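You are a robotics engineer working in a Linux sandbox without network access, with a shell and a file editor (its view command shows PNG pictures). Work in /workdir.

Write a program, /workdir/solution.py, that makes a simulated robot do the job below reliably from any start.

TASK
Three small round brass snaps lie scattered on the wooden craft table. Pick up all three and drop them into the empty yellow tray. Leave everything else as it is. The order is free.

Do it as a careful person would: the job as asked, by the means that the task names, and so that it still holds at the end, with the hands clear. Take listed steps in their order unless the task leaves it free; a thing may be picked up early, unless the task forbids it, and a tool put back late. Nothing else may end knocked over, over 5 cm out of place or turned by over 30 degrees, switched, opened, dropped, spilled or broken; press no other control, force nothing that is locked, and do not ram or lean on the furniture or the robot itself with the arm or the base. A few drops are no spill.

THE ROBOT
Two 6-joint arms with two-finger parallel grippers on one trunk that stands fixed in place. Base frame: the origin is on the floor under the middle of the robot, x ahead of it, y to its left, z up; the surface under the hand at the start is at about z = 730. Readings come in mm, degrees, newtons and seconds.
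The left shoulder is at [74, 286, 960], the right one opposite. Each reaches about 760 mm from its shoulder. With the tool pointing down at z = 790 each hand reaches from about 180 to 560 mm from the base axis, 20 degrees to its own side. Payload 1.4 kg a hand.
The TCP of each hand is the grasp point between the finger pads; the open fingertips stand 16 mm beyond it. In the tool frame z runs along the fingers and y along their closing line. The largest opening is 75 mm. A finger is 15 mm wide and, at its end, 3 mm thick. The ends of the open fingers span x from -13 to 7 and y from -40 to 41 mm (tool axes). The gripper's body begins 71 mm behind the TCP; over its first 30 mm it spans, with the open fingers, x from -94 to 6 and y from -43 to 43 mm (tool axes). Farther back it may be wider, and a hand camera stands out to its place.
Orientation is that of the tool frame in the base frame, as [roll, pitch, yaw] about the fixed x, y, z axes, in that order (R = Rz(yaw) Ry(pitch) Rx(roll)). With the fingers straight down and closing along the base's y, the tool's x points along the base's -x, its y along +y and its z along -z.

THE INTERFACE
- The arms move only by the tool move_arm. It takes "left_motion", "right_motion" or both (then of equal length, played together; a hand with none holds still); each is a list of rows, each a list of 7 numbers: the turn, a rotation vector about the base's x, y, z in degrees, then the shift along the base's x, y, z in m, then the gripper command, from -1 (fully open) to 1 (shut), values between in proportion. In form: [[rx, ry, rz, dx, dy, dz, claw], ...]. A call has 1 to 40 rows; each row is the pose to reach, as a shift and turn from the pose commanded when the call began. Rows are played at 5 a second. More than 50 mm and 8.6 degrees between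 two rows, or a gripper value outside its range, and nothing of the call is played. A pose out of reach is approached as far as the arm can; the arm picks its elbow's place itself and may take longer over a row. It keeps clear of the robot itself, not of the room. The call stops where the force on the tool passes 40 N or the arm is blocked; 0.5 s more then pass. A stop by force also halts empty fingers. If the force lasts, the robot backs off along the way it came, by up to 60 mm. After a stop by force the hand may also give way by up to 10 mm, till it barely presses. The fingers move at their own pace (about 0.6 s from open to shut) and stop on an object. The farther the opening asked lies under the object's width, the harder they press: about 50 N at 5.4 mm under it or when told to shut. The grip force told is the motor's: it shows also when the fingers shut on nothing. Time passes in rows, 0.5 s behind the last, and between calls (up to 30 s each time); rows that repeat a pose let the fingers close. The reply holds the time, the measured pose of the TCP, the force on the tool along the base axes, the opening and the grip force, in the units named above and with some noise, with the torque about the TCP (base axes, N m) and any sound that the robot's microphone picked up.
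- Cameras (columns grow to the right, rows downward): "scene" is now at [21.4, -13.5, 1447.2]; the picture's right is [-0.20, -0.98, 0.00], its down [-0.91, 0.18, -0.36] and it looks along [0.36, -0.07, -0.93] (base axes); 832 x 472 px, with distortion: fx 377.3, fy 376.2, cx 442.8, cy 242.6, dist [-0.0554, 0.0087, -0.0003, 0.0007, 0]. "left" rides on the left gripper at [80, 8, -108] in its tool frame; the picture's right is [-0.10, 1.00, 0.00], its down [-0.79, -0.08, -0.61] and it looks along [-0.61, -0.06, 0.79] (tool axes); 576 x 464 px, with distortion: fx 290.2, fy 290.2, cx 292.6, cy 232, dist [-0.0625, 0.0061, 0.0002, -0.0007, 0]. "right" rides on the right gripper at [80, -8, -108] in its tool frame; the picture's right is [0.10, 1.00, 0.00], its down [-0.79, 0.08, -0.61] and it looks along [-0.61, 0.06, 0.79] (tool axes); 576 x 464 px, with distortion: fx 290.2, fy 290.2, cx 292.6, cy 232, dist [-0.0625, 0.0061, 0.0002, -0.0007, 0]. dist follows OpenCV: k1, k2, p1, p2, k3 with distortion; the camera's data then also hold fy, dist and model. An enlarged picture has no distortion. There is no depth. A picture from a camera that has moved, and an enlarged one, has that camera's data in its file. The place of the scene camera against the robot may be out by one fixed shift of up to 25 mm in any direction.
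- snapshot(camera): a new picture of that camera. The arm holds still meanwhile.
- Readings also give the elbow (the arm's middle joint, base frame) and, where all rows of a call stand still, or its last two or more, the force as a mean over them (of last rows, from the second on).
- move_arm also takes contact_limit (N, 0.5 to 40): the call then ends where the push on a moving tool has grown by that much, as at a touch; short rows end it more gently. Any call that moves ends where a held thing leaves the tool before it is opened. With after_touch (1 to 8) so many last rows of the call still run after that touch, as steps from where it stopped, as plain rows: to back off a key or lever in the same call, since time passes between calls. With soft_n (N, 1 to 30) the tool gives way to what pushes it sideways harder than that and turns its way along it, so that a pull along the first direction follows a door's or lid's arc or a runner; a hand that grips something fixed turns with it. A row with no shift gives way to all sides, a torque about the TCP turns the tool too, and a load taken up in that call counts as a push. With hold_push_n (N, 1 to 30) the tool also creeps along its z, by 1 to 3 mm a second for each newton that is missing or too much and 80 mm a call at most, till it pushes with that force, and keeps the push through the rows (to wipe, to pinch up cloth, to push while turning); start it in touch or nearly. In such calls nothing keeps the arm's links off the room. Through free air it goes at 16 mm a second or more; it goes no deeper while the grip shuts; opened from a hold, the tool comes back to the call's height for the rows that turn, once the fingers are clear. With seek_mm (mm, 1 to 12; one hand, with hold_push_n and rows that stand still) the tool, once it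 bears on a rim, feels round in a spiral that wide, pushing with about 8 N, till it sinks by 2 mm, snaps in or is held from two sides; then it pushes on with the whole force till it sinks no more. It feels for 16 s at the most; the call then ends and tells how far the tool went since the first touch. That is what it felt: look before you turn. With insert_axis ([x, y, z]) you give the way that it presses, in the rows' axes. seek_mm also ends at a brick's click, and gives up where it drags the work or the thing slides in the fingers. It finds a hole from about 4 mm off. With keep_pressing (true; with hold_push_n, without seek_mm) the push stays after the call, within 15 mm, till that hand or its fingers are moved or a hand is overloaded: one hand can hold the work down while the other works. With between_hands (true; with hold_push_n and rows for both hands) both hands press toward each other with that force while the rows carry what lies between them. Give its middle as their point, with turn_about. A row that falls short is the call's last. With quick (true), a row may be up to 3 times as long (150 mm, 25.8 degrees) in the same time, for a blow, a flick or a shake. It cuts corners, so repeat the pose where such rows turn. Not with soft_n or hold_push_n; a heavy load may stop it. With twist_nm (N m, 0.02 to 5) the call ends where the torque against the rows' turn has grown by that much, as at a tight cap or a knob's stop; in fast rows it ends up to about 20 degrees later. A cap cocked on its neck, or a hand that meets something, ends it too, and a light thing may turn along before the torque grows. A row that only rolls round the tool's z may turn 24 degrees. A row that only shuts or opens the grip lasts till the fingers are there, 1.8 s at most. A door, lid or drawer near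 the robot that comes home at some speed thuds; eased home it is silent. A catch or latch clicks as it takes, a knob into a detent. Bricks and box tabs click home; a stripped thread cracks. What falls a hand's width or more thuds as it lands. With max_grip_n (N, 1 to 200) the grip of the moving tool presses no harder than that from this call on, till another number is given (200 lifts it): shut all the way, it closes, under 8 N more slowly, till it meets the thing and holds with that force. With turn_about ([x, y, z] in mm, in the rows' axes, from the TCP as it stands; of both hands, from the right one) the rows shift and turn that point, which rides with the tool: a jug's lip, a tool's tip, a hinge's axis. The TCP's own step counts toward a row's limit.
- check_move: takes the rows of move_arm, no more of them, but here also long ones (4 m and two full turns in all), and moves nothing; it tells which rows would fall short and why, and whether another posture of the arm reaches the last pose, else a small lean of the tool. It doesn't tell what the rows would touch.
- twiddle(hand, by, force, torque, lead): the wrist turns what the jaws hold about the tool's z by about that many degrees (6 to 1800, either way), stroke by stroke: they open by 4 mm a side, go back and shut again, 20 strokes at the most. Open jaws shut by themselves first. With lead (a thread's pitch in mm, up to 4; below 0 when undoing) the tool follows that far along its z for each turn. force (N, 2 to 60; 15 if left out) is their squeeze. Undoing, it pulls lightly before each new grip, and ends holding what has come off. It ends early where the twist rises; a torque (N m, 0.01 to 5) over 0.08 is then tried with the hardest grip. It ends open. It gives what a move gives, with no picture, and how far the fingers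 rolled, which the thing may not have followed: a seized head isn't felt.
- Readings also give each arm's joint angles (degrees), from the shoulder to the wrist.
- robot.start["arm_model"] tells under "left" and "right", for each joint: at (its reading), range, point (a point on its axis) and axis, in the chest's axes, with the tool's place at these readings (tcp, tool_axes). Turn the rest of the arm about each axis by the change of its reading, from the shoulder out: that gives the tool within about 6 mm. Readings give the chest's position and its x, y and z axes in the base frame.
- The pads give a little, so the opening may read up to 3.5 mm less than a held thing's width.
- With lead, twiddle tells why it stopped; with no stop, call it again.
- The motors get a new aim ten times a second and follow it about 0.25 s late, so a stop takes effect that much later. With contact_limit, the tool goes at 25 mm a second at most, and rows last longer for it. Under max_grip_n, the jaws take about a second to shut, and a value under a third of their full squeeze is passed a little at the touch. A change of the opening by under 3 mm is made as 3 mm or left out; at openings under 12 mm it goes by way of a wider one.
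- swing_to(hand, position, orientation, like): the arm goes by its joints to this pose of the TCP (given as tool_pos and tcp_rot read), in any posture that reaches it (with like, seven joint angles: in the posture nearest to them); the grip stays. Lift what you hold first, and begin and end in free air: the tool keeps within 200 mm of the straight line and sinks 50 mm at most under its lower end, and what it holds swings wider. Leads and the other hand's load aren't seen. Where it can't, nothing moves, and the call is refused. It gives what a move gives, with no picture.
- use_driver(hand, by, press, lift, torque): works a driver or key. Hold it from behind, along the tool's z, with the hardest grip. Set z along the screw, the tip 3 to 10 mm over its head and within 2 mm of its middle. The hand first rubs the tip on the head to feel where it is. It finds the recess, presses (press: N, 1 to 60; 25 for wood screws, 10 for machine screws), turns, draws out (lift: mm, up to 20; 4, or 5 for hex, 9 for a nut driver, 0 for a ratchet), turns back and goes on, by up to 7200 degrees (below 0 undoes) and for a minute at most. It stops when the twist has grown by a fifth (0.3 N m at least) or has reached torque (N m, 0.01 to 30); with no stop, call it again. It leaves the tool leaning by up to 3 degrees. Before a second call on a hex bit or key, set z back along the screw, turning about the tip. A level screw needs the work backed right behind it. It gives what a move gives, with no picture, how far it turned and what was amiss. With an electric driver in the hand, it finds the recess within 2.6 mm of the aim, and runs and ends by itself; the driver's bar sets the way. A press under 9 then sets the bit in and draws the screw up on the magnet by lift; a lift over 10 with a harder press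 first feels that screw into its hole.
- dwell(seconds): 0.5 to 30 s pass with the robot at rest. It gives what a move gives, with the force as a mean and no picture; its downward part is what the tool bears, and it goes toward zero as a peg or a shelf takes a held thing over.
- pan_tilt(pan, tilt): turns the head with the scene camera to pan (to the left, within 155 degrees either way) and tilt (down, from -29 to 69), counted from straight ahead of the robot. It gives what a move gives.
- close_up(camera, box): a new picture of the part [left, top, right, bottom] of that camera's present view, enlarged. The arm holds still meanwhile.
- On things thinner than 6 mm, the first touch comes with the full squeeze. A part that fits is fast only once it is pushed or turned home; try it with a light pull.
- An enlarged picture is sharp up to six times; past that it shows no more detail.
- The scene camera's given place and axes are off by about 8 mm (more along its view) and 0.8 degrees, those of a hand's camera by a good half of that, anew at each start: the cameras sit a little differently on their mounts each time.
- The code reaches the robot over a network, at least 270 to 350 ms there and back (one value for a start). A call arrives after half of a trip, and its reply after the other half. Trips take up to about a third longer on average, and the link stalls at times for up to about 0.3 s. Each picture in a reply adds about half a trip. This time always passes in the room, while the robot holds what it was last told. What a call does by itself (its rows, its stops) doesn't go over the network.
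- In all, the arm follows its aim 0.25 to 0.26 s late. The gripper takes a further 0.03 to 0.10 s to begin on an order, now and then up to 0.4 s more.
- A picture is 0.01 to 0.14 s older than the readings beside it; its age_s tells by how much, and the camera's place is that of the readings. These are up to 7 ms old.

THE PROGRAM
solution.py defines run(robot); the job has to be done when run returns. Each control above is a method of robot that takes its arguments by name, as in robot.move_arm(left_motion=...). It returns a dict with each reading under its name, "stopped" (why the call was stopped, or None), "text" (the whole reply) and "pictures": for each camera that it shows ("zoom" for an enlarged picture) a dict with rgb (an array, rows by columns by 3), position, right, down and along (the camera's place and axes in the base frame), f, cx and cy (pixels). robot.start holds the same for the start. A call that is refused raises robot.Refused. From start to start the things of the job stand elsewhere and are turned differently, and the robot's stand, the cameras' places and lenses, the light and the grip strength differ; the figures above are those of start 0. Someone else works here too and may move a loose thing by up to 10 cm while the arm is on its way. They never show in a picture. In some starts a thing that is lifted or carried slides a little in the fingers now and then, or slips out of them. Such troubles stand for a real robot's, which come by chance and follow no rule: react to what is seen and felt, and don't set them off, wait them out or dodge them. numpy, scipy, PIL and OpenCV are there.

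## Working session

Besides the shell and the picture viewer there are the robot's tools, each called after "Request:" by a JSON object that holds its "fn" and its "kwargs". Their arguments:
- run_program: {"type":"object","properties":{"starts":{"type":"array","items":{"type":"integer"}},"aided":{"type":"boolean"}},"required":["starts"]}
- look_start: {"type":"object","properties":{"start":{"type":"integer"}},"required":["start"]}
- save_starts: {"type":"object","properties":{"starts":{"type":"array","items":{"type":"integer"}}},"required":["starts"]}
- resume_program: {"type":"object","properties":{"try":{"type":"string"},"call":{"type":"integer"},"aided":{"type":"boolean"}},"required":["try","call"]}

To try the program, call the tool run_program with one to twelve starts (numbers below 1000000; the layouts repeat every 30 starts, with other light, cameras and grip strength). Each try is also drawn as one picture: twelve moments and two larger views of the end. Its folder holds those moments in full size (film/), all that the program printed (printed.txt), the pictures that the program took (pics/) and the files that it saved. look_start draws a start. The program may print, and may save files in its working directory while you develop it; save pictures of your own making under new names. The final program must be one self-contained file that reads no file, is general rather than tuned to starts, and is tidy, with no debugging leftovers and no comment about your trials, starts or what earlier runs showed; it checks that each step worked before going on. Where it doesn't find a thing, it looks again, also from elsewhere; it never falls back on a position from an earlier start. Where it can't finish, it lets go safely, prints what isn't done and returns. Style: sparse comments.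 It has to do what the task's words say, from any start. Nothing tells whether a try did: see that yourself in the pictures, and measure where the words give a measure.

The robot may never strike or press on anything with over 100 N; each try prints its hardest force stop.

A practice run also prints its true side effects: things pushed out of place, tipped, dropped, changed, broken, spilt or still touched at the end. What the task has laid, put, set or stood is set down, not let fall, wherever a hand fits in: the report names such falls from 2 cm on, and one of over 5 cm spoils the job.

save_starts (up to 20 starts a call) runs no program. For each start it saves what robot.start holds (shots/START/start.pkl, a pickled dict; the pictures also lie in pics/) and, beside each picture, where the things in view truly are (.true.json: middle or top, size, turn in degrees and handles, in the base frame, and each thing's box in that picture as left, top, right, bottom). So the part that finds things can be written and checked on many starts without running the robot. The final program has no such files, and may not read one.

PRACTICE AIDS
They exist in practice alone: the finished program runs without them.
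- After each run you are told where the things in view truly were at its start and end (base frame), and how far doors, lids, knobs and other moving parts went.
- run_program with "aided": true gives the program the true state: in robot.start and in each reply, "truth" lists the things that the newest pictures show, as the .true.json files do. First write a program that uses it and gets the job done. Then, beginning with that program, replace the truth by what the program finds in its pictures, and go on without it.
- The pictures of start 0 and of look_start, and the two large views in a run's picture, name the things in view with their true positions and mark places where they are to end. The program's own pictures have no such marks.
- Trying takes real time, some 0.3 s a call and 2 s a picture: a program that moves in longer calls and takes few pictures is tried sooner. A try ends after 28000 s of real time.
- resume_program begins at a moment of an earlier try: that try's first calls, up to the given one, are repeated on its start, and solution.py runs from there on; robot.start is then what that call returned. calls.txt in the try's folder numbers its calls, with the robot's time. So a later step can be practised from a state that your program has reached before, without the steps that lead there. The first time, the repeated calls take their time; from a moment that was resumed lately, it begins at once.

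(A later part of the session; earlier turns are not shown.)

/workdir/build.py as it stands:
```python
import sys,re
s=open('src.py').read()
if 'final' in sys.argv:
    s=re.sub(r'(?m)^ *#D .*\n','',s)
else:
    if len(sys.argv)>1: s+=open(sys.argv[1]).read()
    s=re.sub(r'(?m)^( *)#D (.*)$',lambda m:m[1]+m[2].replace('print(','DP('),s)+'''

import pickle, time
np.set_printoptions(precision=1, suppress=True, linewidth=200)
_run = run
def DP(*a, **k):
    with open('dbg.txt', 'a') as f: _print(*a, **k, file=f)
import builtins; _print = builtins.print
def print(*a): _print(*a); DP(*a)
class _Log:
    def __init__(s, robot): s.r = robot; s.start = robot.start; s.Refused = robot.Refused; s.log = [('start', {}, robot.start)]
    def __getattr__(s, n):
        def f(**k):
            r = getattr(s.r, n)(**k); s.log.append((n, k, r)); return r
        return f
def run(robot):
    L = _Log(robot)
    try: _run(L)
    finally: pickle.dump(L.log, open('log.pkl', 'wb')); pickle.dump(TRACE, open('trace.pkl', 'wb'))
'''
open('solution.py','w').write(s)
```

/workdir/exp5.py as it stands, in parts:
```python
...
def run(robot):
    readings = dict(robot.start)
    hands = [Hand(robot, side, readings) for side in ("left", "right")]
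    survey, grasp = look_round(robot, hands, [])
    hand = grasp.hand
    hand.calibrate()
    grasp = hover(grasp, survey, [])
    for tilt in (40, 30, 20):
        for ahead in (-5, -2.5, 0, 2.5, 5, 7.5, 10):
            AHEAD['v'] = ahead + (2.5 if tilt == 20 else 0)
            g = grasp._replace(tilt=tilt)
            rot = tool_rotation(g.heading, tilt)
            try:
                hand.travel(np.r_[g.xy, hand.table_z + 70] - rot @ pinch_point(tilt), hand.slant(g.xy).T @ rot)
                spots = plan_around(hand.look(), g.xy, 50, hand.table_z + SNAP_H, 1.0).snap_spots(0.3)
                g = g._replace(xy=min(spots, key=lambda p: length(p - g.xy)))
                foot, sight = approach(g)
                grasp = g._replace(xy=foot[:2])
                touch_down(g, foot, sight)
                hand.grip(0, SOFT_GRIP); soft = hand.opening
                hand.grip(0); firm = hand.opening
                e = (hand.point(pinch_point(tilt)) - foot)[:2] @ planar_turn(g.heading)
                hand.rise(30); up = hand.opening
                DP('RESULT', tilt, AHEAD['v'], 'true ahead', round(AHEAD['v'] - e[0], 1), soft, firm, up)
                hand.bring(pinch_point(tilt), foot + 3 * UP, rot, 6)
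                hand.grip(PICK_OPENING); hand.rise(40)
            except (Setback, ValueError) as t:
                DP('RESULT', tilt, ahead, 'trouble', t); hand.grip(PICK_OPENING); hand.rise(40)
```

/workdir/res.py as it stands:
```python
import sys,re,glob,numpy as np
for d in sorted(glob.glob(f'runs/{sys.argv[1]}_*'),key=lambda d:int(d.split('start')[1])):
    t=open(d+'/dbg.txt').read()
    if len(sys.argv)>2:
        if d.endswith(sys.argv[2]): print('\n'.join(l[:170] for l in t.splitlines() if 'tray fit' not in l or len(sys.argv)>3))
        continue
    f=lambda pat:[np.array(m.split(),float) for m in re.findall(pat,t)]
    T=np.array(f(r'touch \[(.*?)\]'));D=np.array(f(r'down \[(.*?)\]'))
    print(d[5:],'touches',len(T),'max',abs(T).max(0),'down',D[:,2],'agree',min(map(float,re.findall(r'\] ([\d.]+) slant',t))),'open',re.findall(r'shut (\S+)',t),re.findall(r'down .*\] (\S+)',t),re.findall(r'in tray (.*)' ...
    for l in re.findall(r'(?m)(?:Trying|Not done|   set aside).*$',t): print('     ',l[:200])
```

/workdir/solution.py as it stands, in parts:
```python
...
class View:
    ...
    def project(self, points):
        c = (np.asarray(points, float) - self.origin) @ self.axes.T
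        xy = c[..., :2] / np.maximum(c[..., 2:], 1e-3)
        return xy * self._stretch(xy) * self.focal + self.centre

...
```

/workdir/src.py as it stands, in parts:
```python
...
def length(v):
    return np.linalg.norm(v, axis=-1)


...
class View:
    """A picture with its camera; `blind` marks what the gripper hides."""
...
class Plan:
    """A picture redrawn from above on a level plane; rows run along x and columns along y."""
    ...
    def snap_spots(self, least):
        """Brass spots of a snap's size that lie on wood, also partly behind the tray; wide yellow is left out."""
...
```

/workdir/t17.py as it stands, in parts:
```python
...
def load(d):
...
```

Request:
{"fn": "resume_program", "kwargs": {"try": "022_start46", "call": 155}}

```text
start 46: the program ran to its end; ended at 503 s after 144 calls; force stops 0; side effects: none; picture: runs/023_start46/film.png
truly, at the start (base frame, mm): brass snap middle [544.0, 66.0, 732.0], turned -51.0 degrees; badge tray middle [497.0, -70.0, 742.0], turned -64.0 degrees; brass snap middle [588.0, -230.0, 732.0], turned 173.0 degrees; brass snap middle [544.0, -264.0, 732.0], turned -61.0 degrees; thread cone middle [680.0, 550.0, 762.0], turned 0.0 degrees; full bobbin middle [695.0, 418.0, 740.0], turned 0.0 degrees; empty bobbin middle [695.0, 370.0, 740.0], turned 0.0 degrees; pin back middle [676.0, -284.0, 736.0], turned 0.0 degrees; pin back middle [675.0, -215.0, 736.0], turned 0.0 degrees; empty bobbin middle [696.0, 323.0, 740.0], turned 0.0 degrees; leather tag middle [681.0, -400.0, 731.0], turned 0.0 degrees; bobbin tray middle [720.0, 370.0, 737.0], turned -90.0 degrees; full bobbin middle [747.0, 418.0, 740.0], turned 0.0 degrees; pin back tray middle [710.0, -250.0, 740.0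], turned -90.0 degrees; leather tag middle [681.0, -455.0, 731.0], turned 4.0 degrees; full bobbin middle [746.0, 369.0, 740.0], turned 0.0 degrees
truly, at the end (base frame, mm): brass snap middle [496.0, -42.0, 736.0], turned -62.0 degrees; badge tray middle [497.0, -70.0, 742.0], turned -64.0 degrees; brass snap middle [526.0, -86.0, 736.0], turned 137.0 degrees; brass snap middle [489.0, -76.0, 736.0], turned 50.0 degrees; thread cone middle [680.0, 550.0, 762.0], turned 0.0 degrees; leather tag middle [681.0, -510.0, 731.0], turned 8.0 degrees; leather tag middle [681.0, -455.0, 731.0], turned 4.0 degrees; leather tag middle [681.0, -400.0, 731.0], turned 0.0 degrees; full bobbin middle [695.0, 418.0, 740.0], turned 0.0 degrees; empty bobbin middle [695.0, 370.0, 740.0], turned 0.0 degrees; label roll middle [690.0, -680.0, 758.0], turned 0.0 degrees
truly, parts that move: eyelet press ram slides from 0 (shut) to 31 (open) mm: -0 at the start, -0 to -0 on the way, -0 at the end; badge press ram slides from 0 (shut) to 36 (open) mm: -0 at the start, -0 to -0 on the way, -0 at the end; badge press die table slides from 0 (shut) to 100 (open) mm: 0 at the start, 0 to 0 on the way, 0 at the end
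Trying again: the snap does not seem to lie flat
Trying again: the fingers shut without the snap
Trying again: the fingers shut without the snap
Trying again: the fingers shut without the snap
Done: the snaps are in the tray.
```

```bash
cd /workdir && python3 res.py 023 start46 | grep -v -E "in tray|over tray|survey . \[\]" | cut -c1-120
```

```text
survey 8 [[492.5, -303.5]] 2
   shift right [-5.   5.1  3.4]
   shift right [-5.1  5.5  3.9]
grasp right [ 492.5 -303.5] 0 10 -> [ 501.5 -314.5] 0 10
   sight 65.0 1 [ 505.2 -316.   734. ] 0.0 slant [0. 0.]
   sight 65.0 1 [ 506. -316.  734.] 0.0 slant [0. 0.]
   sight 65.0 1 [ 505.2 -316.   734. ] 0.0 slant [0. 0.]
   sight 65.0 1 [ 506. -316.  734.] 0.0 slant [0. 0.]
   sight 65.0 1 [ 505.2 -315.2  734. ] 0.0 slant [0. 0.]
Trying again: the snap does not seem to lie flat
survey 0 [[515.0, -311.0]] 2
grasp right [ 515. -311.] -20 10 -> [ 499. -305.] -20 10
   sight 65.0 1 [ 506.6 -306.3  722.4] 1.0 slant [-1.7  5.3]
   sight 40.0 1 [ 503.3 -308.6  724.3] 0.95 slant [0.  6.3]
   sight 20.0 1 [ 503.6 -305.6  725.1] 0.95 slant [1.9 7.1]
   touch [3.1 1.5 6.4] [-1.4, -0.2, 6.1]
   touch [-1.6 -1.7 -0.2] [-2.7, -0.1, 4.1]
   soft 0.0 shut 0.0 0.0 [-2.  -1.1] 1.3
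Trying again: the fingers shut without the snap
survey 0 [[516.5, -315.5]] 2
grasp right [ 516.5 -315.5] 20 10 -> [ 492.5 -306.5] 20 10
   sight 65.0 1 [ 500.3 -305.7  720.8] 0.95 slant [-4.   7.4]
   sight 40.0 1 [ 503.6 -311.3  723.5] 0.99 slant [-3.8  6.8]
   sight 20.0 1 [ 506.1 -311.3  725.2] 0.95 slant [-3.5  6.1]
   touch [ 1.1 -1.1  5.5] [-4.6, 0.0, 4.8]
   touch [0.3 0.3 0.1] [-2.6, 0.3, 3.2]
   soft 0.0 shut 0.0 0.1 [ 0.3 -0.9] 2.3
Trying again: the fingers shut without the snap
survey 0 [[524.0, -320.0]] 2
survey 1 [[527.0, -317.0]] 2
grasp right [ 527. -317.] -40 10 -> [ 498. -321.] -40 10
   sight 65.0 1 [ 505.8 -322.5  718.1] 0.97 slant [0.2 9.1]
   sight 40.0 1 [ 509.6 -316.6  719.8] 0.96 slant [-1.   7.8]
   sight 20.0 1 [ 511.8 -314.1  723.8] 0.98 slant [4.2 6.6]
   touch [-0.1 -0.6  8.4] [-2.7, 0.7, 6.6]
   touch [ 0.  -0.7 -0.1] [-5.1, 0.3, 4.4]
   soft 0.0 shut 0.0 7.4 [-1.1 -1.7] -1.0
Trying again: the fingers shut without the snap
survey 0 [[534.5, -315.5]] 2
survey 1 [[537.5, -312.5]] 2
grasp right [ 537.5 -312.5] 0 10 -> [ 508.5 -305.5] 40 10
   sight 65.0 1 [ 517.2 -302.6  721. ] 0.96 slant [-3.5  6.1]
   sight 40.0 1 [ 522.6 -310.2  723.6] 0.98 slant [-5.1  5.5]
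   sight 20.0 1 [ 524.2 -311.9  726.1] 0.96 slant [-5.9  4.5]
   touch [-1.4  1.9  5.1] [1.5, -0.3, 6.0]
   touch [0.4 0.5 0.6] [-1.0, 0.6, 1.8]
   soft 21.6 shut 21.1 22.6 [0.6 2.4] 0.3
   down [0.4 0.5 4.8] 21.1
Done: the snaps are in the tray.
```

```bash
cd /workdir && cp src.py src_v4.py && python3 build.py final && python3 -c "import solution" && wc -l solution.py && awk 'length>120' solution.py; grep -n -E "#D|TRACE|pickle|open\(|SLIDE|product|TEST" solution.py; python3 -m pyflakes solution.py 2>&1 | head -3; python3 - <<'E'
import re
s=open('/workdir/solution.py').read()
names=set(re.findall(r'\b[A-Z][A-Z_]{2,}\b',s))|set(re.findall(r'def (\w+)',s))|set(re.findall(r'class (\w+)',s))|{'suppress','namedtuple','gaussian_filter1d','map_coordinates'}
print('unused:',[n for n in names if len(re.findall(r'\b'+n+r'\b',s))<2])
E
grep -n "#" solution.py | grep -v -- "-----"; sed -n '/^def approach/,/^def touch_down/p;/^def fetch/,$p' solution.py
```

```text
887 solution.py
python3.13: No module named pyflakes
unused: ['INTER_LINEAR', 'MORPH_ERODE', 'INTER_NEAREST', 'MORPH_CLOSE', 'CC_STAT_AREA', 'MORPH_DILATE', 'DIST_MASK_PRECISE']
11:# Lengths are in mm, angles in degrees and forces in N.
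26:# Places high over the table: ahead of a shoulder, outward from it, and the hand's twist outward.
232:    # The snap's wall shows on the side toward the camera, so that side counts only once the fit is close.
305:    # Only what a large ball can touch from outside counts, and nothing beside the grey fingers.
501:        # The soft joints are wound up for a purely downward push, so that the fingertips do not skid.
542:            # After a stop the commanded pose is known only roughly; a swing sets it anew.
681:            # Part of a rim tells the direction to the snap, but not its distance or lean.
709:            # The table is nearer or farther than the snap's size suggested.
839:        # A place that keeps failing is tried again only after looks from elsewhere.
def approach(grasp):
    """Come down in stages, measuring the snap against the fingertips; gives its foot and the line of sight."""
    hand, rot, pinch = grasp.hand, tool_rotation(grasp.heading, grasp.tilt), pinch_point(grasp.tilt)
    top, stage = np.r_[grasp.xy, hand.table_z + SNAP_H], 0
    for _ in range(len(SIGHT_HEIGHTS) + 2):
        hand.bring(pinch, top + (SIGHT_HEIGHTS[stage] - SNAP_H) * UP, rot, 12)
        view, leeway = hand.look_closely(top), 14 if stage else 30
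        spots = plan_around(view, top, 60, top[2], 0.75).snap_spots(0.2)
        spots = [np.r_[xy, top[2]] for xy in spots if length(xy - top[:2]) < leeway]
        seen, turn, agreement = max((fit_snap(view, guess) for guess in [*spots, top]), key=lambda fit: fit[2])
        if agreement < WHOLE_RIM:
            # Part of a rim tells the direction to the snap, but not its distance or lean.
            seen, turn = np.r_[level_hits(view.origin, seen - view.origin, top[2]), top[2]], np.zeros(2)
        if agreement < PART_RIM or length(seen - top) > leeway:
            if not spots:
                raise Setback("the snap has gone from under the hand")
            top = spots[0]
            continue
        local = (seen - hand.pos) @ hand.slant(hand.pos)
        hand.correct_slant(0.7 * turn)
        top = hand.pos + hand.slant(hand.pos) @ local
        hand.table_z = top[2] - SNAP_H
        stage += 1
        if stage == len(SIGHT_HEIGHTS):
            return top - SNAP_H * UP, seen - view.origin
    raise NotFlat("the snap does not seem to lie flat")


def touch_down(grasp, foot, sight):
def fetch(hands, survey, grasp, failures):
    """Take one snap to the tray; a grasp that fails is noted, so that the next one differs."""
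    seen_at = grasp.xy
    for hand in hands:
        if hand is not grasp.hand:
            hand.park()
    grasp.hand.calibrate()
    try:
        grasp = hover(grasp, survey, failures)
        pick(grasp)
        deliver(grasp, survey)
    except Setback as trouble:
        print("Trying again:", trouble)
        failures.append(grasp._replace(xy=seen_at))
        if grasp.hand.holds_snap():
            set_aside(grasp, survey)
        elif isinstance(trouble, NotFlat) and tray_offset(survey.tray, grasp.xy) > 55:
            topple(grasp)


def run(robot):
    readings = dict(robot.start)
    hands = [Hand(robot, side, readings) for side in ("left", "right")]
    survey, failures = NOTHING_SEEN, []
    for rounds_left in range(ROUNDS, -1, -1):
        try:
            survey, grasp = look_round(robot, hands, failures)
            if grasp is None or not rounds_left:
                break
            fetch(hands, survey, grasp, failures)
        except (Setback, robot.Refused) as trouble:
            print("Trying again:", trouble)
    for hand in hands:
        with suppress(Setback, robot.Refused):
            hand.park()
    if not survey.tray:
        print("Not done: the yellow tray was not found.")
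    elif len(survey.inside) < SNAP_COUNT:
        print(f"Not done: only {len(survey.inside)} of the {SNAP_COUNT} snaps are seen in the tray.")
    else:
        print("Done: the snaps are in the tray.")
```

Request:
{"fn": "run_program", "kwargs": {"starts": [231,232,233,234,235,236,237,238,239,240]}}

```text
start 231: the program ran to its end; ended at 170 s after 97 calls; force stops 0; side effects: none; picture: runs/024_start231/film.png
truly, at the start (base frame, mm): brass snap middle [578.0, 190.0, 732.0], turned 138.0 degrees; badge tray middle [516.0, -56.0, 742.0], turned -105.0 degrees; brass snap middle [605.0, -134.0, 732.0], turned -14.0 degrees; brass snap middle [498.0, -183.0, 732.0], turned -132.0 degrees
truly, at the end (base frame, mm): brass snap middle [508.0, -57.0, 736.0], turned 120.0 degrees; badge tray middle [516.0, -56.0, 742.0], turned -105.0 degrees; brass snap middle [537.0, -32.0, 736.0], turned 8.0 degrees; brass snap middle [528.0, -81.0, 736.0], turned -131.0 degrees
truly, parts that move: badge press ram slides from 0 (shut) to 36 (open) mm: -0 at the start, -0 to -0 on the way, -0 at the end; badge press die table slides from 0 (shut) to 100 (open) mm: 0 at the start, 0 to 0 on the way, 0 at the end
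Trying again: the snap has gone from under the hand
Done: the snaps are in the tray.

start 232: the program ran to its end; ended at 155 s after 94 calls; force stops 0; side effects: none; picture: runs/024_start232/film.png
truly, at the start (base frame, mm): brass snap middle [536.0, 213.0, 732.0], turned -99.0 degrees; badge tray middle [455.0, -36.0, 742.0], turned 156.0 degrees; brass snap middle [538.0, -270.0, 732.0], turned -45.0 degrees; brass snap middle [535.0, -323.0, 732.0], turned 91.0 degrees; pin back middle [676.0, -234.0, 736.0], turned 0.0 degrees; pin back middle [675.0, -165.0, 736.0], turned 0.0 degrees; leather tag middle [681.0, -350.0, 731.0], turned 0.0 degrees
truly, at the end (base frame, mm): brass snap middle [435.0, -15.0, 736.0], turned -128.0 degrees; badge tray middle [455.0, -36.0, 742.0], turned 157.0 degrees; brass snap middle [482.0, -33.0, 736.0], turned -16.0 degrees; brass snap middle [454.0, -45.0, 736.0], turned 98.0 degrees; leather tag middle [681.0, -460.0, 731.0], turned 8.0 degrees; thread cone middle [680.0, 600.0, 762.0], turned 0.0 degrees; leather tag middle [681.0, -405.0, 731.0], turned 4.0 degrees; full bobbin middle [695.0, 468.0, 740.0], turned 0.0 degrees; empty bobbin middle [695.0, 420.0, 740.0], turned 0.0 degrees; leather tag middle [681.0, -350.0, 731.0], turned 0.0 degrees; label roll middle [690.0, -630.0, 758.0], turned 0.0 degrees; empty bobbin middle [696.0, 373.0, 740.0], turned 0.0 degrees
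truly, parts that move: eyelet press ram slides from 0 (shut) to 31 (open) mm: -0 at the start, -0 to -0 on the way, -0 at the end
Trying again: the snap has gone from under the hand
Done: the snaps are in the tray.

start 233: the program ran to its end; ended at 161 s after 96 calls; force stops 0; side effects: none; picture: runs/024_start233/film.png
truly, at the start (base frame, mm): brass snap middle [578.0, 152.0, 732.0], turned 124.0 degrees; badge tray middle [522.0, -36.0, 742.0], turned 160.0 degrees; brass snap middle [531.0, -277.0, 732.0], turned -50.0 degrees; brass snap middle [503.0, -384.0, 732.0], turned 32.0 degrees; thread cone middle [680.0, 550.0, 762.0], turned 0.0 degrees; full bobbin middle [695.0, 418.0, 740.0], turned 0.0 degrees; empty bobbin middle [695.0, 370.0, 740.0], turned 0.0 degrees; empty bobbin middle [696.0, 323.0, 740.0], turned 0.0 degrees; bobbin tray middle [720.0, 370.0, 737.0], turned -90.0 degrees; full bobbin middle [747.0, 418.0, 740.0], turned 0.0 degrees; full bobbin middle [746.0, 369.0, 740.0], turned 0.0 degrees; thread cone middle [755.0, 550.0, 762.0], turned 0.0 degrees; empty bobbin middle [745.0, 321.0, 740.0], turned 0.0 degrees
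truly, at the end (base frame, mm): brass snap middle [519.0, -47.0, 736.0], turned 103.0 degrees; badge tray middle [522.0, -36.0, 742.0], turned 160.0 degrees; brass snap middle [551.0, -34.0, 736.0], turned -26.0 degrees; brass snap middle [504.0, -15.0, 736.0], turned 71.0 degrees; thread cone middle [680.0, 550.0, 762.0], turned 0.0 degrees; leather tag middle [681.0, -510.0, 731.0], turned 8.0 degrees; leather tag middle [681.0, -455.0, 731.0], turned 4.0 degrees; leather tag middle [681.0, -400.0, 731.0], turned 0.0 degrees; full bobbin middle [695.0, 418.0, 740.0], turned 0.0 degrees; empty bobbin middle [695.0, 370.0, 740.0], turned 0.0 degrees; embroidery hoop middle [500.0, 850.0, 736.0], turned 0.0 degrees
truly, parts that move: eyelet press ram slides from 0 (shut) to 31 (open) mm: -0 at the start, -0 to -0 on the way, -0 at the end
Trying again: the snap has gone from under the hand
Done: the snaps are in the tray.

start 234: the program ran to its end; ended at 165 s after 97 calls; force stops 0; side effects: none; picture: runs/024_start234/film.png
truly, at the start (base frame, mm): brass snap middle [445.0, 291.0, 732.0], turned 9.0 degrees; badge tray middle [459.0, -78.0, 742.0], turned -94.0 degrees; brass snap middle [570.0, -84.0, 732.0], turned -154.0 degrees; brass snap middle [370.0, -257.0, 732.0], turned 72.0 degrees; badge shell middle [676.0, 166.0, 736.0], turned 0.0 degrees; badge shell middle [675.0, 235.0, 736.0], turned 0.0 degrees
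truly, at the end (base frame, mm): brass snap middle [474.0, -56.0, 736.0], turned -31.0 degrees; badge tray middle [459.0, -78.0, 742.0], turned -94.0 degrees; brass snap middle [448.0, -77.0, 736.0], turned -147.0 degrees; brass snap middle [468.0, -105.0, 736.0], turned 121.0 degrees; leather tag middle [681.0, -460.0, 731.0], turned 8.0 degrees; thread cone middle [680.0, 600.0, 762.0], turned 0.0 degrees; full bobbin middle [695.0, 468.0, 740.0], turned 0.0 degrees; leather tag middle [681.0, -405.0, 731.0], turned 4.0 degrees; empty bobbin middle [695.0, 420.0, 740.0], turned 0.0 degrees; leather tag middle [681.0, -350.0, 731.0], turned 0.0 degrees; empty bobbin middle [696.0, 373.0, 740.0], turned 0.0 degrees; label roll middle [690.0, -630.0, 758.0], turned 0.0 degrees; bobbin tray middle [720.0, 420.0, 737.0], turned -90.0 degrees
truly, parts that move: badge press ram slides from 0 (shut) to 36 (open) mm: -0 at the start, -0 to -0 on the way, -0 at the end; badge press die table slides from 0 (shut) to 100 (open) mm: 0 at the start, 0 to 0 on the way, 0 at the end
Trying again: the snap has gone from under the hand
Done: the snaps are in the tray.

start 235: the program ran to its end; ended at 172 s after 103 calls; force stops 0; side effects: none; picture: runs/024_start235/film.png
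truly, at the start (base frame, mm): brass snap middle [453.0, 212.0, 732.0], turned 52.0 degrees; badge tray middle [467.0, 79.0, 742.0], turned 4.0 degrees; brass snap middle [479.0, -141.0, 732.0], turned -100.0 degrees; brass snap middle [446.0, -194.0, 732.0], turned -106.0 degrees; pin back middle [626.0, -184.0, 736.0], turned 0.0 degrees; pin back middle [625.0, -115.0, 736.0], turned 0.0 degrees; pin back tray middle [660.0, -150.0, 740.0], turned -90.0 degrees; thread cone middle [630.0, 650.0, 762.0], turned 0.0 degrees; full bobbin middle [645.0, 518.0, 740.0], turned 0.0 degrees; empty bobbin middle [645.0, 470.0, 740.0], turned 0.0 degrees; empty bobbin middle [646.0, 423.0, 740.0], turned 0.0 degrees; leather tag middle [631.0, -355.0, 731.0], turned 4.0 degrees; pin back middle [695.0, -186.0, 736.0], turned 0.0 degrees; bobbin tray middle [670.0, 470.0, 737.0], turned -90.0 degrees; pin back middle [696.0, -116.0, 736.0], turned 0.0 degrees; plotter pen middle [650.0, 50.0, 763.0], turned 0.0 degrees
truly, at the end (base frame, mm): brass snap middle [494.0, 69.0, 736.0], turned 40.0 degrees; badge tray middle [467.0, 79.0, 742.0], turned 4.0 degrees; brass snap middle [468.0, 93.0, 736.0], turned -59.0 degrees; brass snap middle [443.0, 63.0, 736.0], turned -91.0 degrees; leather tag middle [631.0, -410.0, 731.0], turned 8.0 degrees; label roll middle [640.0, -580.0, 758.0], turned 0.0 degrees; full bobbin middle [645.0, 518.0, 740.0], turned 0.0 degrees; empty bobbin middle [645.0, 470.0, 740.0], turned 0.0 degrees; empty bobbin middle [646.0, 423.0, 740.0], turned 0.0 degrees; thread cone middle [630.0, 650.0, 762.0], turned 0.0 degrees; leather tag middle [631.0, -355.0, 731.0], turned 4.0 degrees; bobbin tray middle [670.0, 470.0, 737.0], turned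 -90.0 degrees; leather tag middle [631.0, -300.0, 731.0], turned 0.0 degrees; badge shell middle [625.0, 285.0, 736.0], turned 0.0 degrees; full bobbin middle [696.0, 469.0, 740.0], turned 0.0 degrees; full bobbin middle [697.0, 518.0, 740.0], turned 0.0 degrees
Trying again: the snap has gone from under the hand
Done: the snaps are in the tray.

start 236: the program ran to its end; ended at 165 s after 96 calls; force stops 0; side effects: none; picture: runs/024_start236/film.png
truly, at the start (base frame, mm): brass snap middle [436.0, 211.0, 732.0], turned -151.0 degrees; badge tray middle [401.0, 26.0, 742.0], turned 102.0 degrees; brass snap middle [474.0, -115.0, 732.0], turned 18.0 degrees; brass snap middle [513.0, -302.0, 732.0], turned -103.0 degrees; pin back middle [675.0, -165.0, 736.0], turned 0.0 degrees; pin back middle [676.0, -234.0, 736.0], turned 0.0 degrees; pin back tray middle [710.0, -200.0, 740.0], turned -90.0 degrees; plotter pen middle [700.0, 0.0, 763.0], turned 0.0 degrees; pen cup middle [700.0, 0.0, 745.0], turned 0.0 degrees
truly, at the end (base frame, mm): brass snap middle [418.0, 4.0, 736.0], turned -177.0 degrees; badge tray middle [401.0, 26.0, 742.0], turned 102.0 degrees; brass snap middle [408.0, 56.0, 736.0], turned 40.0 degrees; brass snap middle [389.0, 25.0, 736.0], turned -70.0 degrees; leather tag middle [681.0, -460.0, 731.0], turned 8.0 degrees; leather tag middle [681.0, -405.0, 731.0], turned 4.0 degrees; thread cone middle [680.0, 600.0, 762.0], turned 0.0 degrees; full bobbin middle [695.0, 468.0, 740.0], turned 0.0 degrees; empty bobbin middle [695.0, 420.0, 740.0], turned 0.0 degrees; label roll middle [690.0, -630.0, 758.0], turned 0.0 degrees; leather tag middle [681.0, -350.0, 731.0], turned 0.0 degrees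; empty bobbin middle [696.0, 373.0, 740.0], turned 0.0 degrees
truly, parts that move: eyelet press ram slides from 0 (shut) to 31 (open) mm: -0 at the start, -0 to -0 on the way, -0 at the end
Trying again: the snap has gone from under the hand
Done: the snaps are in the tray.

start 237: the program ran to its end; ended at 155 s after 96 calls; force stops 0; side effects: none; picture: runs/024_start237/film.png
truly, at the start (base frame, mm): brass snap middle [466.0, 177.0, 732.0], turned 77.0 degrees; badge tray middle [419.0, -48.0, 742.0], turned 69.0 degrees; brass snap middle [539.0, -56.0, 732.0], turned -3.0 degrees; brass snap middle [380.0, -241.0, 732.0], turned -24.0 degrees; empty bobbin middle [645.0, 470.0, 740.0], turned 0.0 degrees; full bobbin middle [645.0, 518.0, 740.0], turned 0.0 degrees; empty bobbin middle [646.0, 423.0, 740.0], turned 0.0 degrees; thread cone middle [630.0, 650.0, 762.0], turned 0.0 degrees; pin back middle [626.0, -184.0, 736.0], turned 0.0 degrees; bobbin tray middle [670.0, 470.0, 737.0], turned -90.0 degrees; pin back middle [625.0, -115.0, 736.0], turned 0.0 degrees; leather tag middle [631.0, -300.0, 731.0], turned 0.0 degrees; badge shell middle [625.0, 285.0, 736.0], turned 0.0 degrees; full bobbin middle [696.0, 469.0, 740.0], turned 0.0 degrees; full bobbin middle [697.0, 518.0, 740.0], turned 0.0 degrees; empty bobbin middle [695.0, 421.0, 740.0], turned 0.0 degrees
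truly, at the end (base frame, mm): brass snap middle [440.0, -29.0, 736.0], turned 63.0 degrees; badge tray middle [419.0, -48.0, 742.0], turned 69.0 degrees; brass snap middle [410.0, -43.0, 736.0], turned 14.0 degrees; brass snap middle [420.0, -78.0, 736.0], turned -1.0 degrees; label roll middle [640.0, -580.0, 758.0], turned 0.0 degrees; leather tag middle [631.0, -410.0, 731.0], turned 8.0 degrees; empty bobbin middle [645.0, 470.0, 740.0], turned 0.0 degrees; full bobbin middle [645.0, 518.0, 740.0], turned 0.0 degrees; empty bobbin middle [646.0, 423.0, 740.0], turned 0.0 degrees; leather tag middle [631.0, -355.0, 731.0], turned 4.0 degrees; thread cone middle [630.0, 650.0, 762.0], turned 0.0 degrees; bobbin tray middle [670.0, 470.0, 737.0], turned -90.0 degrees; badge shell middle [625.0, 285.0, 736.0], turned 0.0 degrees; leather tag middle [631.0, -300.0, 731.0], turned 0.0 degrees; full bobbin middle [696.0, 469.0, 740.0], turned 0.0 degrees; full bobbin middle [697.0, 518.0, 740.0], turned 0.0 degrees
truly, parts that move: badge press ram slides from 0 (shut) to 36 (open) mm: -0 at the start, -0 to -0 on the way, -0 at the end; badge press die table slides from 0 (shut) to 100 (open) mm: 0 at the start, 0 to 0 on the way, 0 at the end
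Trying again: the snap has gone from under the hand
Done: the snaps are in the tray.

start 238: the program ran to its end; ended at 145 s after 87 calls; force stops 0; side effects: none; picture: runs/024_start238/film.png
truly, at the start (base frame, mm): brass snap middle [426.0, 199.0, 732.0], turned -133.0 degrees; badge tray middle [449.0, -25.0, 742.0], turned 133.0 degrees; brass snap middle [482.0, -221.0, 732.0], turned -179.0 degrees; brass snap middle [526.0, -173.0, 732.0], turned 147.0 degrees; pin back middle [676.0, -184.0, 736.0], turned 0.0 degrees; pin back middle [675.0, -115.0, 736.0], turned 0.0 degrees; leather tag middle [681.0, -300.0, 731.0], turned 0.0 degrees; pin back tray middle [710.0, -150.0, 740.0], turned -90.0 degrees; pin back middle [745.0, -186.0, 736.0], turned 0.0 degrees; plotter pen middle [700.0, 50.0, 763.0], turned 0.0 degrees; pin back middle [746.0, -116.0, 736.0], turned 0.0 degrees
truly, at the end (base frame, mm): brass snap middle [477.0, -37.0, 736.0], turned -152.0 degrees; badge tray middle [449.0, -25.0, 742.0], turned 133.0 degrees; brass snap middle [438.0, 1.0, 736.0], turned -153.0 degrees; brass snap middle [441.0, -33.0, 736.0], turned 166.0 degrees; label roll middle [690.0, -580.0, 758.0], turned 0.0 degrees; leather tag middle [681.0, -410.0, 731.0], turned 8.0 degrees; empty bobbin middle [695.0, 470.0, 740.0], turned 0.0 degrees; full bobbin middle [695.0, 518.0, 740.0], turned 0.0 degrees; empty bobbin middle [696.0, 423.0, 740.0], turned 0.0 degrees; thread cone middle [680.0, 650.0, 762.0], turned 0.0 degrees; leather tag middle [681.0, -355.0, 731.0], turned 4.0 degrees; bobbin tray middle [720.0, 470.0, 737.0], turned -90.0 degrees
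Done: the snaps are in the tray.

start 239: the program ran to its end; ended at 865 s after 513 calls; force stops 0; side effects: none; picture: runs/024_start239/film.png
truly, at the start (base frame, mm): brass snap middle [455.0, 228.0, 732.0], turned 143.0 degrees; badge tray middle [506.0, 54.0, 742.0], turned -107.0 degrees; brass snap middle [600.0, -85.0, 732.0], turned -45.0 degrees; brass snap middle [505.0, -99.0, 732.0], turned 145.0 degrees; badge shell middle [725.0, 235.0, 736.0], turned 0.0 degrees; badge shell middle [726.0, 166.0, 736.0], turned 0.0 degrees
truly, at the end (base frame, mm): brass snap middle [512.0, 26.0, 736.0], turned 126.0 degrees; badge tray middle [506.0, 54.0, 742.0], turned -107.0 degrees; brass snap middle [691.0, -49.0, 732.0], turned -49.0 degrees; brass snap middle [526.0, 72.0, 736.0], turned 159.0 degrees
Trying again: the snap has gone from under the hand
Trying again: the snap is not where it was seen
Trying again: the snap is not where it was seen
Trying again: the snap is not where it was seen
Trying again: the snap is not where it was seen
Trying again: the snap is not where it was seen
Trying again: the snap has gone from under the hand
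Trying again: the snap is not where it was seen
Trying again: the snap is not where it was seen
Trying again: the snap has gone from under the hand
Trying again: the snap is not where it was seen
Trying again: the snap is not where it was seen
Trying again: the snap is not where it was seen
Trying again: the snap is not where it was seen
Trying again: the snap is not where it was seen
Trying again: the snap is not where it was seen
Trying again: the snap has gone from under the hand
Trying again: the snap has gone from under the hand
Not done: only 2 of the 3 snaps are seen in the tray.

start 240: the program ran to its end; ended at 161 s after 98 calls; force stops 0; side effects: none; picture: runs/024_start240/film.png
truly, at the start (base frame, mm): brass snap middle [492.0, 209.0, 732.0], turned 62.0 degrees; badge tray middle [466.0, -8.0, 742.0], turned 64.0 degrees; brass snap middle [443.0, -193.0, 732.0], turned -138.0 degrees; brass snap middle [367.0, -366.0, 732.0], turned -154.0 degrees; thread cone middle [630.0, 550.0, 762.0], turned 0.0 degrees; full bobbin middle [645.0, 418.0, 740.0], turned 0.0 degrees; empty bobbin middle [645.0, 370.0, 740.0], turned 0.0 degrees; empty bobbin middle [646.0, 323.0, 740.0], turned 0.0 degrees; bobbin tray middle [670.0, 370.0, 737.0], turned -90.0 degrees; full bobbin middle [697.0, 418.0, 740.0], turned 0.0 degrees; thread cone middle [705.0, 550.0, 762.0], turned 0.0 degrees; full bobbin middle [696.0, 369.0, 740.0], turned 0.0 degrees; empty bobbin middle [695.0, 321.0, 740.0], turned 0.0 degrees; pin back middle [625.0, -215.0, 736.0], turned 0.0 degrees; pin back middle [626.0, -284.0, 736.0], turned 0.0 degrees; embroidery hoop middle [450.0, 850.0, 736.0], turned 0.0 degrees
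truly, at the end (base frame, mm): brass snap middle [454.0, -2.0, 736.0], turned 33.0 degrees; badge tray middle [466.0, -8.0, 742.0], turned 64.0 degrees; brass snap middle [487.0, 12.0, 736.0], turned -136.0 degrees; brass snap middle [465.0, -36.0, 736.0], turned -107.0 degrees; thread cone middle [630.0, 550.0, 762.0], turned 0.0 degrees; leather tag middle [631.0, -455.0, 731.0], turned 4.0 degrees; leather tag middle [631.0, -510.0, 731.0], turned 8.0 degrees; leather tag middle [631.0, -400.0, 731.0], turned 0.0 degrees; full bobbin middle [645.0, 418.0, 740.0], turned 0.0 degrees; empty bobbin middle [645.0, 370.0, 740.0], turned 0.0 degrees; label roll middle [640.0, -680.0, 758.0], turned 0.0 degrees; pin back middle [626.0, -284.0, 736.0], turned 0.0 degrees; empty bobbin middle [646.0, 323.0, 740.0], turned 0.0 degrees; embroidery hoop middle [450.0, 850.0, 736.0], turned 0.0 degrees; bobbin tray middle [670.0, 370.0, 737.0], turned -90.0 degrees; thread cone middle [705.0, 550.0, 762.0], turned 0.0 degrees
Trying again: the snap has gone from under the hand
Done: the snaps are in the tray.
```

```bash
cd /workdir && ls runs/024_start239/pics | head -8; sed -n 1,3p runs/024_start239/calls.txt; cat > t22.py <<'E'
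import sys,glob,json,cv2,numpy as np,solution as S
np.set_printoptions(precision=0,suppress=True)
def view(f):
    j=json.load(open(f[:-4]+'.json')); j['rgb']=cv2.imread(f)[...,::-1]; return S.View(j)
for d in sorted(glob.glob(f'runs/{sys.argv[1]}_*')):
    seq=[]
    for f in sorted(glob.glob(d+'/pics/*scene.png'))[1:6]:
        P=S.Plan(view(f),*S.TABLE_AREA,732,1.5); seq.append(np.array(P.snap_spots(0.5)).reshape(-1,2))
    new=[]
    for a,b in zip(seq,seq[1:]):
        for p in b:
            if len(a) and S.length(a-p).min()>15:
                gone=[q for q in a if S.length(b-q).min()>15]
                new.append((gone[0] if gone else None,p,p-gone[0] if gone else None))
    print(d[5:],[len(s) for s in seq],new)
E
python3 t22.py 024
```

```text
000_left.json
000_left.png
000_right.json
000_right.png
000_scene.json
000_scene.png
005_scene.json
005_scene.png
1 2.5 s move_arm
2 5.6 s move_arm
3 7.0 s pan_tilt
024_start231 [3, 2, 2, 1, 0] [(array([560., 174.]), array([629., 200.]), array([69., 27.]))]
024_start232 [3, 3, 2, 1, 0] [(array([ 540., -320.]), array([ 618., -296.]), array([78., 24.]))]
024_start233 [3, 3, 2, 1, 0] [(array([ 502., -395.]), array([ 578., -370.]), array([76., 26.]))]
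024_start234 [3, 3, 2, 1, 0] [(array([ 368., -260.]), array([ 372., -342.]), array([  4., -82.]))]
024_start235 [3, 3, 2, 1, 0] [(array([ 428., -192.]), array([ 413., -136.]), array([-15.,  57.]))]
024_start236 [3, 2, 2, 1, 0] [(array([ 502., -278.]), array([ 568., -254.]), array([66., 24.]))]
024_start237 [4, 3, 3, 2, 1] [(array([467., 157.]), array([503.,  72.]), array([ 36., -86.]))]
024_start238 [3, 2, 1, 0] []
024_start239 [3, 2, 1, 1, 1] [(array([596., -82.]), array([688., -47.]), array([92., 34.]))]
024_start240 [3, 2, 2, 1, 0] [(array([ 424., -197.]), array([ 390., -126.]), array([-33.,  70.]))]
```

View /workdir/runs/024_start239/film.png

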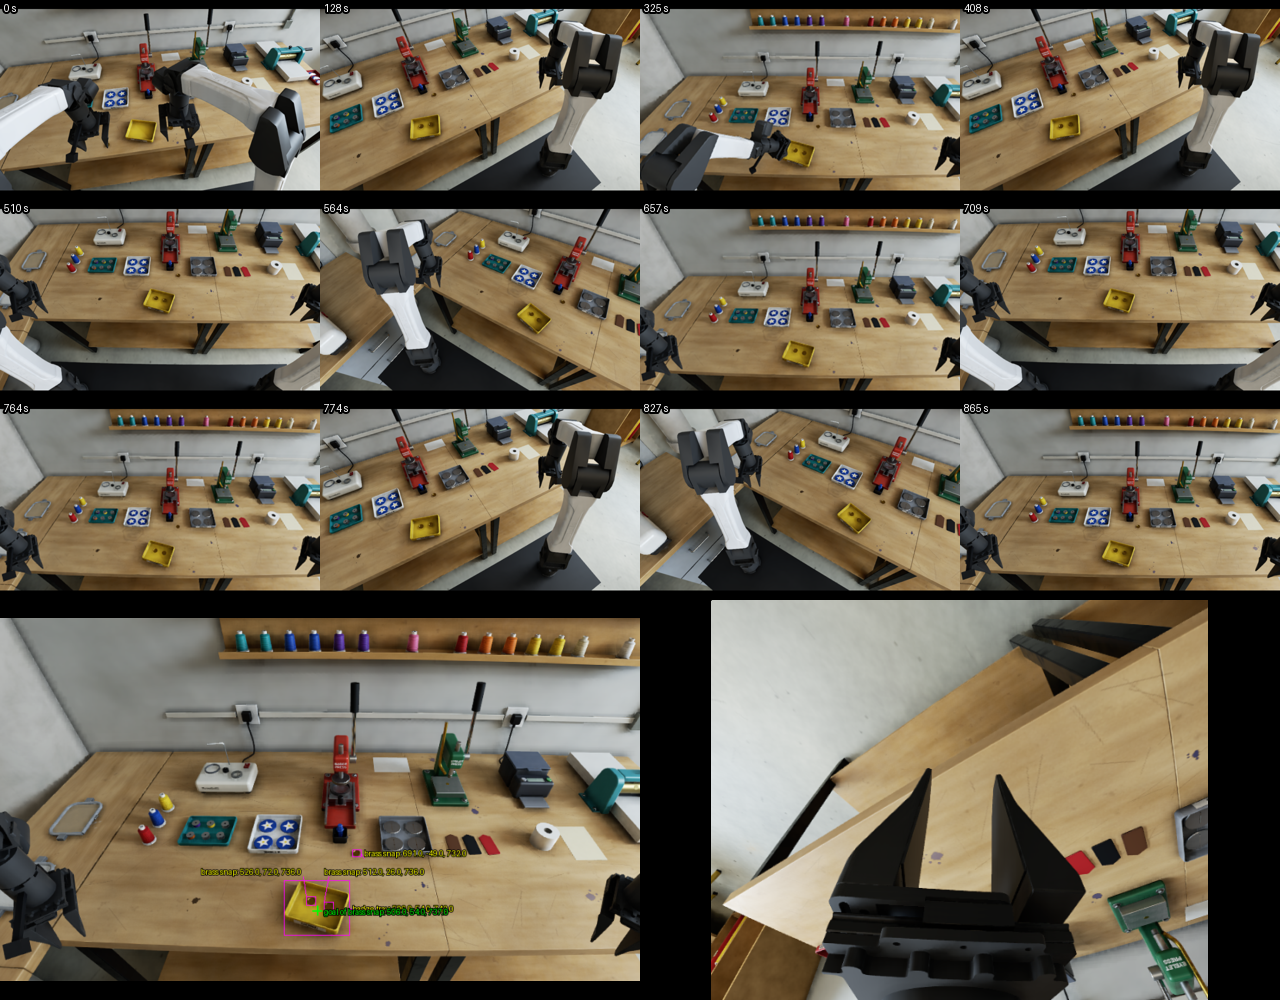

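```bash
cd /workdir && cp solution.py final_v4.py && python3 - <<'E'
import glob,json,cv2,numpy as np,solution as S
f=sorted(glob.glob('runs/024_start237/pics/*scene.png'))[-1]
j=json.load(open(f[:-4]+'.json')); j['rgb']=cv2.imread(f)[...,::-1]; v=S.View(j)
sp=S.Plan(v,*S.TABLE_AREA,732,1.5).snap_spots(0.5); print(sp)
u=v.project(np.r_[sp[0],732]).astype(int); im=cv2.imread(f); cv2.circle(im,tuple(map(int,u)),14,(0,255,0),1)
cv2.imwrite('/tmp/m.png',cv2.resize(im[max(u[1]-50,0):u[1]+50,max(u[0]-80,0):u[0]+80],None,fx=3,fy=3,interpolation=cv2.INTER_CUBIC))
e=open('exp5.py').read()
e=e.replace("for tilt in (40, 30, 20):","for tilt in (48, 51, 54, 57, 60):").replace("(-5, -2.5, 0, 2.5, 5, 7.5, 10)","(0, 0)")
open('exp5b.py','w').write(e)
E
python3 build.py exp5b.py && python3 -c "import solution"
```

```text
[array([765.5, 610. ])]
```

View /tmp/m.png

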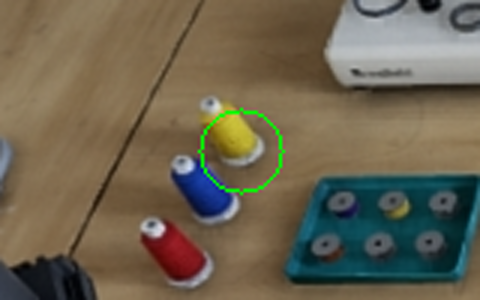

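Request:
{"fn": "run_program", "kwargs": {"starts": [41]}}

```text
start 41: the program ran to its end; ended at 117 s after 80 calls; force stops 0; side effects: none; picture: runs/025_start41/film.png
truly, at the start (base frame, mm): brass snap middle [529.0, 256.0, 732.0], turned -87.0 degrees; badge tray middle [490.0, -69.0, 742.0], turned 38.0 degrees; brass snap middle [632.0, -193.0, 732.0], turned -91.0 degrees; brass snap middle [588.0, -275.0, 732.0], turned 170.0 degrees; thread cone middle [730.0, 600.0, 762.0], turned 0.0 degrees; full bobbin middle [745.0, 468.0, 740.0], turned 0.0 degrees; pin back middle [726.0, -234.0, 736.0], turned 0.0 degrees; pin back middle [725.0, -165.0, 736.0], turned 0.0 degrees; empty bobbin middle [745.0, 420.0, 740.0], turned 0.0 degrees
truly, at the end (base frame, mm): brass snap middle [550.0, 183.0, 732.0], turned -83.0 degrees; badge tray middle [490.0, -69.0, 742.0], turned 38.0 degrees; brass snap middle [632.0, -193.0, 732.0], turned -91.0 degrees; brass snap middle [588.0, -275.0, 732.0], turned 170.0 degrees; badge shell middle [725.0, 235.0, 736.0], turned 0.0 degrees; badge shell middle [726.0, 166.0, 736.0], turned 0.0 degrees; shell tray middle [760.0, 200.0, 740.0], turned -90.0 degrees; empty bobbin middle [746.0, 373.0, 740.0], turned 0.0 degrees; empty bobbin middle [745.0, 420.0, 740.0], turned 0.0 degrees; badge shell middle [796.0, 234.0, 736.0], turned 0.0 degrees; badge shell middle [795.0, 164.0, 736.0], turned 0.0 degrees; empty bobbin middle [795.0, 371.0, 740.0], turned 0.0 degrees; bobbin tray middle [770.0, 420.0, 737.0], turned -90.0 degrees; full bobbin middle [745.0, 468.0, 740.0], turned 0.0 degrees; full bobbin middle [796.0, 419.0, 740.0], turned 0.0 degrees; plotter pen middle [750.0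, 0.0, 763.0], turned 0.0 degrees
```

```bash
cd /workdir && cp final_v4.py solution.py; for s in 41; do python3 res.py 025 start$s | grep -E "sight 20|RESULT|touch" | sed -E 's/ +sight [0-9.]+ [0-9] \[ *[-0-9.]+ +[-0-9.]+ +([0-9.]+) *\]/ z\1/; s/ slant//; s/ +touch (\[[^]]*\])/ T\1/; s/ +/ /g; s/(RESULT.*)/ \1@/' | tr -d '\n' | tr '@' '\n' | cut -c1-250; echo; done
```

```text
 z734.7 0.76 [-0.3 0.4] T[ 0.8 -1.1 0.5] [-2.4, 0.7, 5.3] RESULT 48 0 true ahead -1.0 22.9 22.5 22.5
 z734.7 0.81 [-0.1 0.4] T[1.1 0.4 0.3] [-2.2, -0.5, 5.4] RESULT 48 0 true ahead -1.6 22.7 22.5 22.5
 z733.4 0.61 [-1. 3.4] T[-1.7 -0. -0. ] [-1.5, 0.6, 4.6] RESULT 51 0 true ahead 1.7 0.0 0.0 0.0
 RESULT 51 0 trouble min() iterable argument is empty
 RESULT 54 0 trouble min() iterable argument is empty
 RESULT 54 0 trouble min() iterable argument is empty
 RESULT 57 0 trouble min() iterable argument is empty
 RESULT 57 0 trouble min() iterable argument is empty
 RESULT 60 0 trouble min() iterable argument is empty
 RESULT 60 0 trouble min() iterable argument is empty
```

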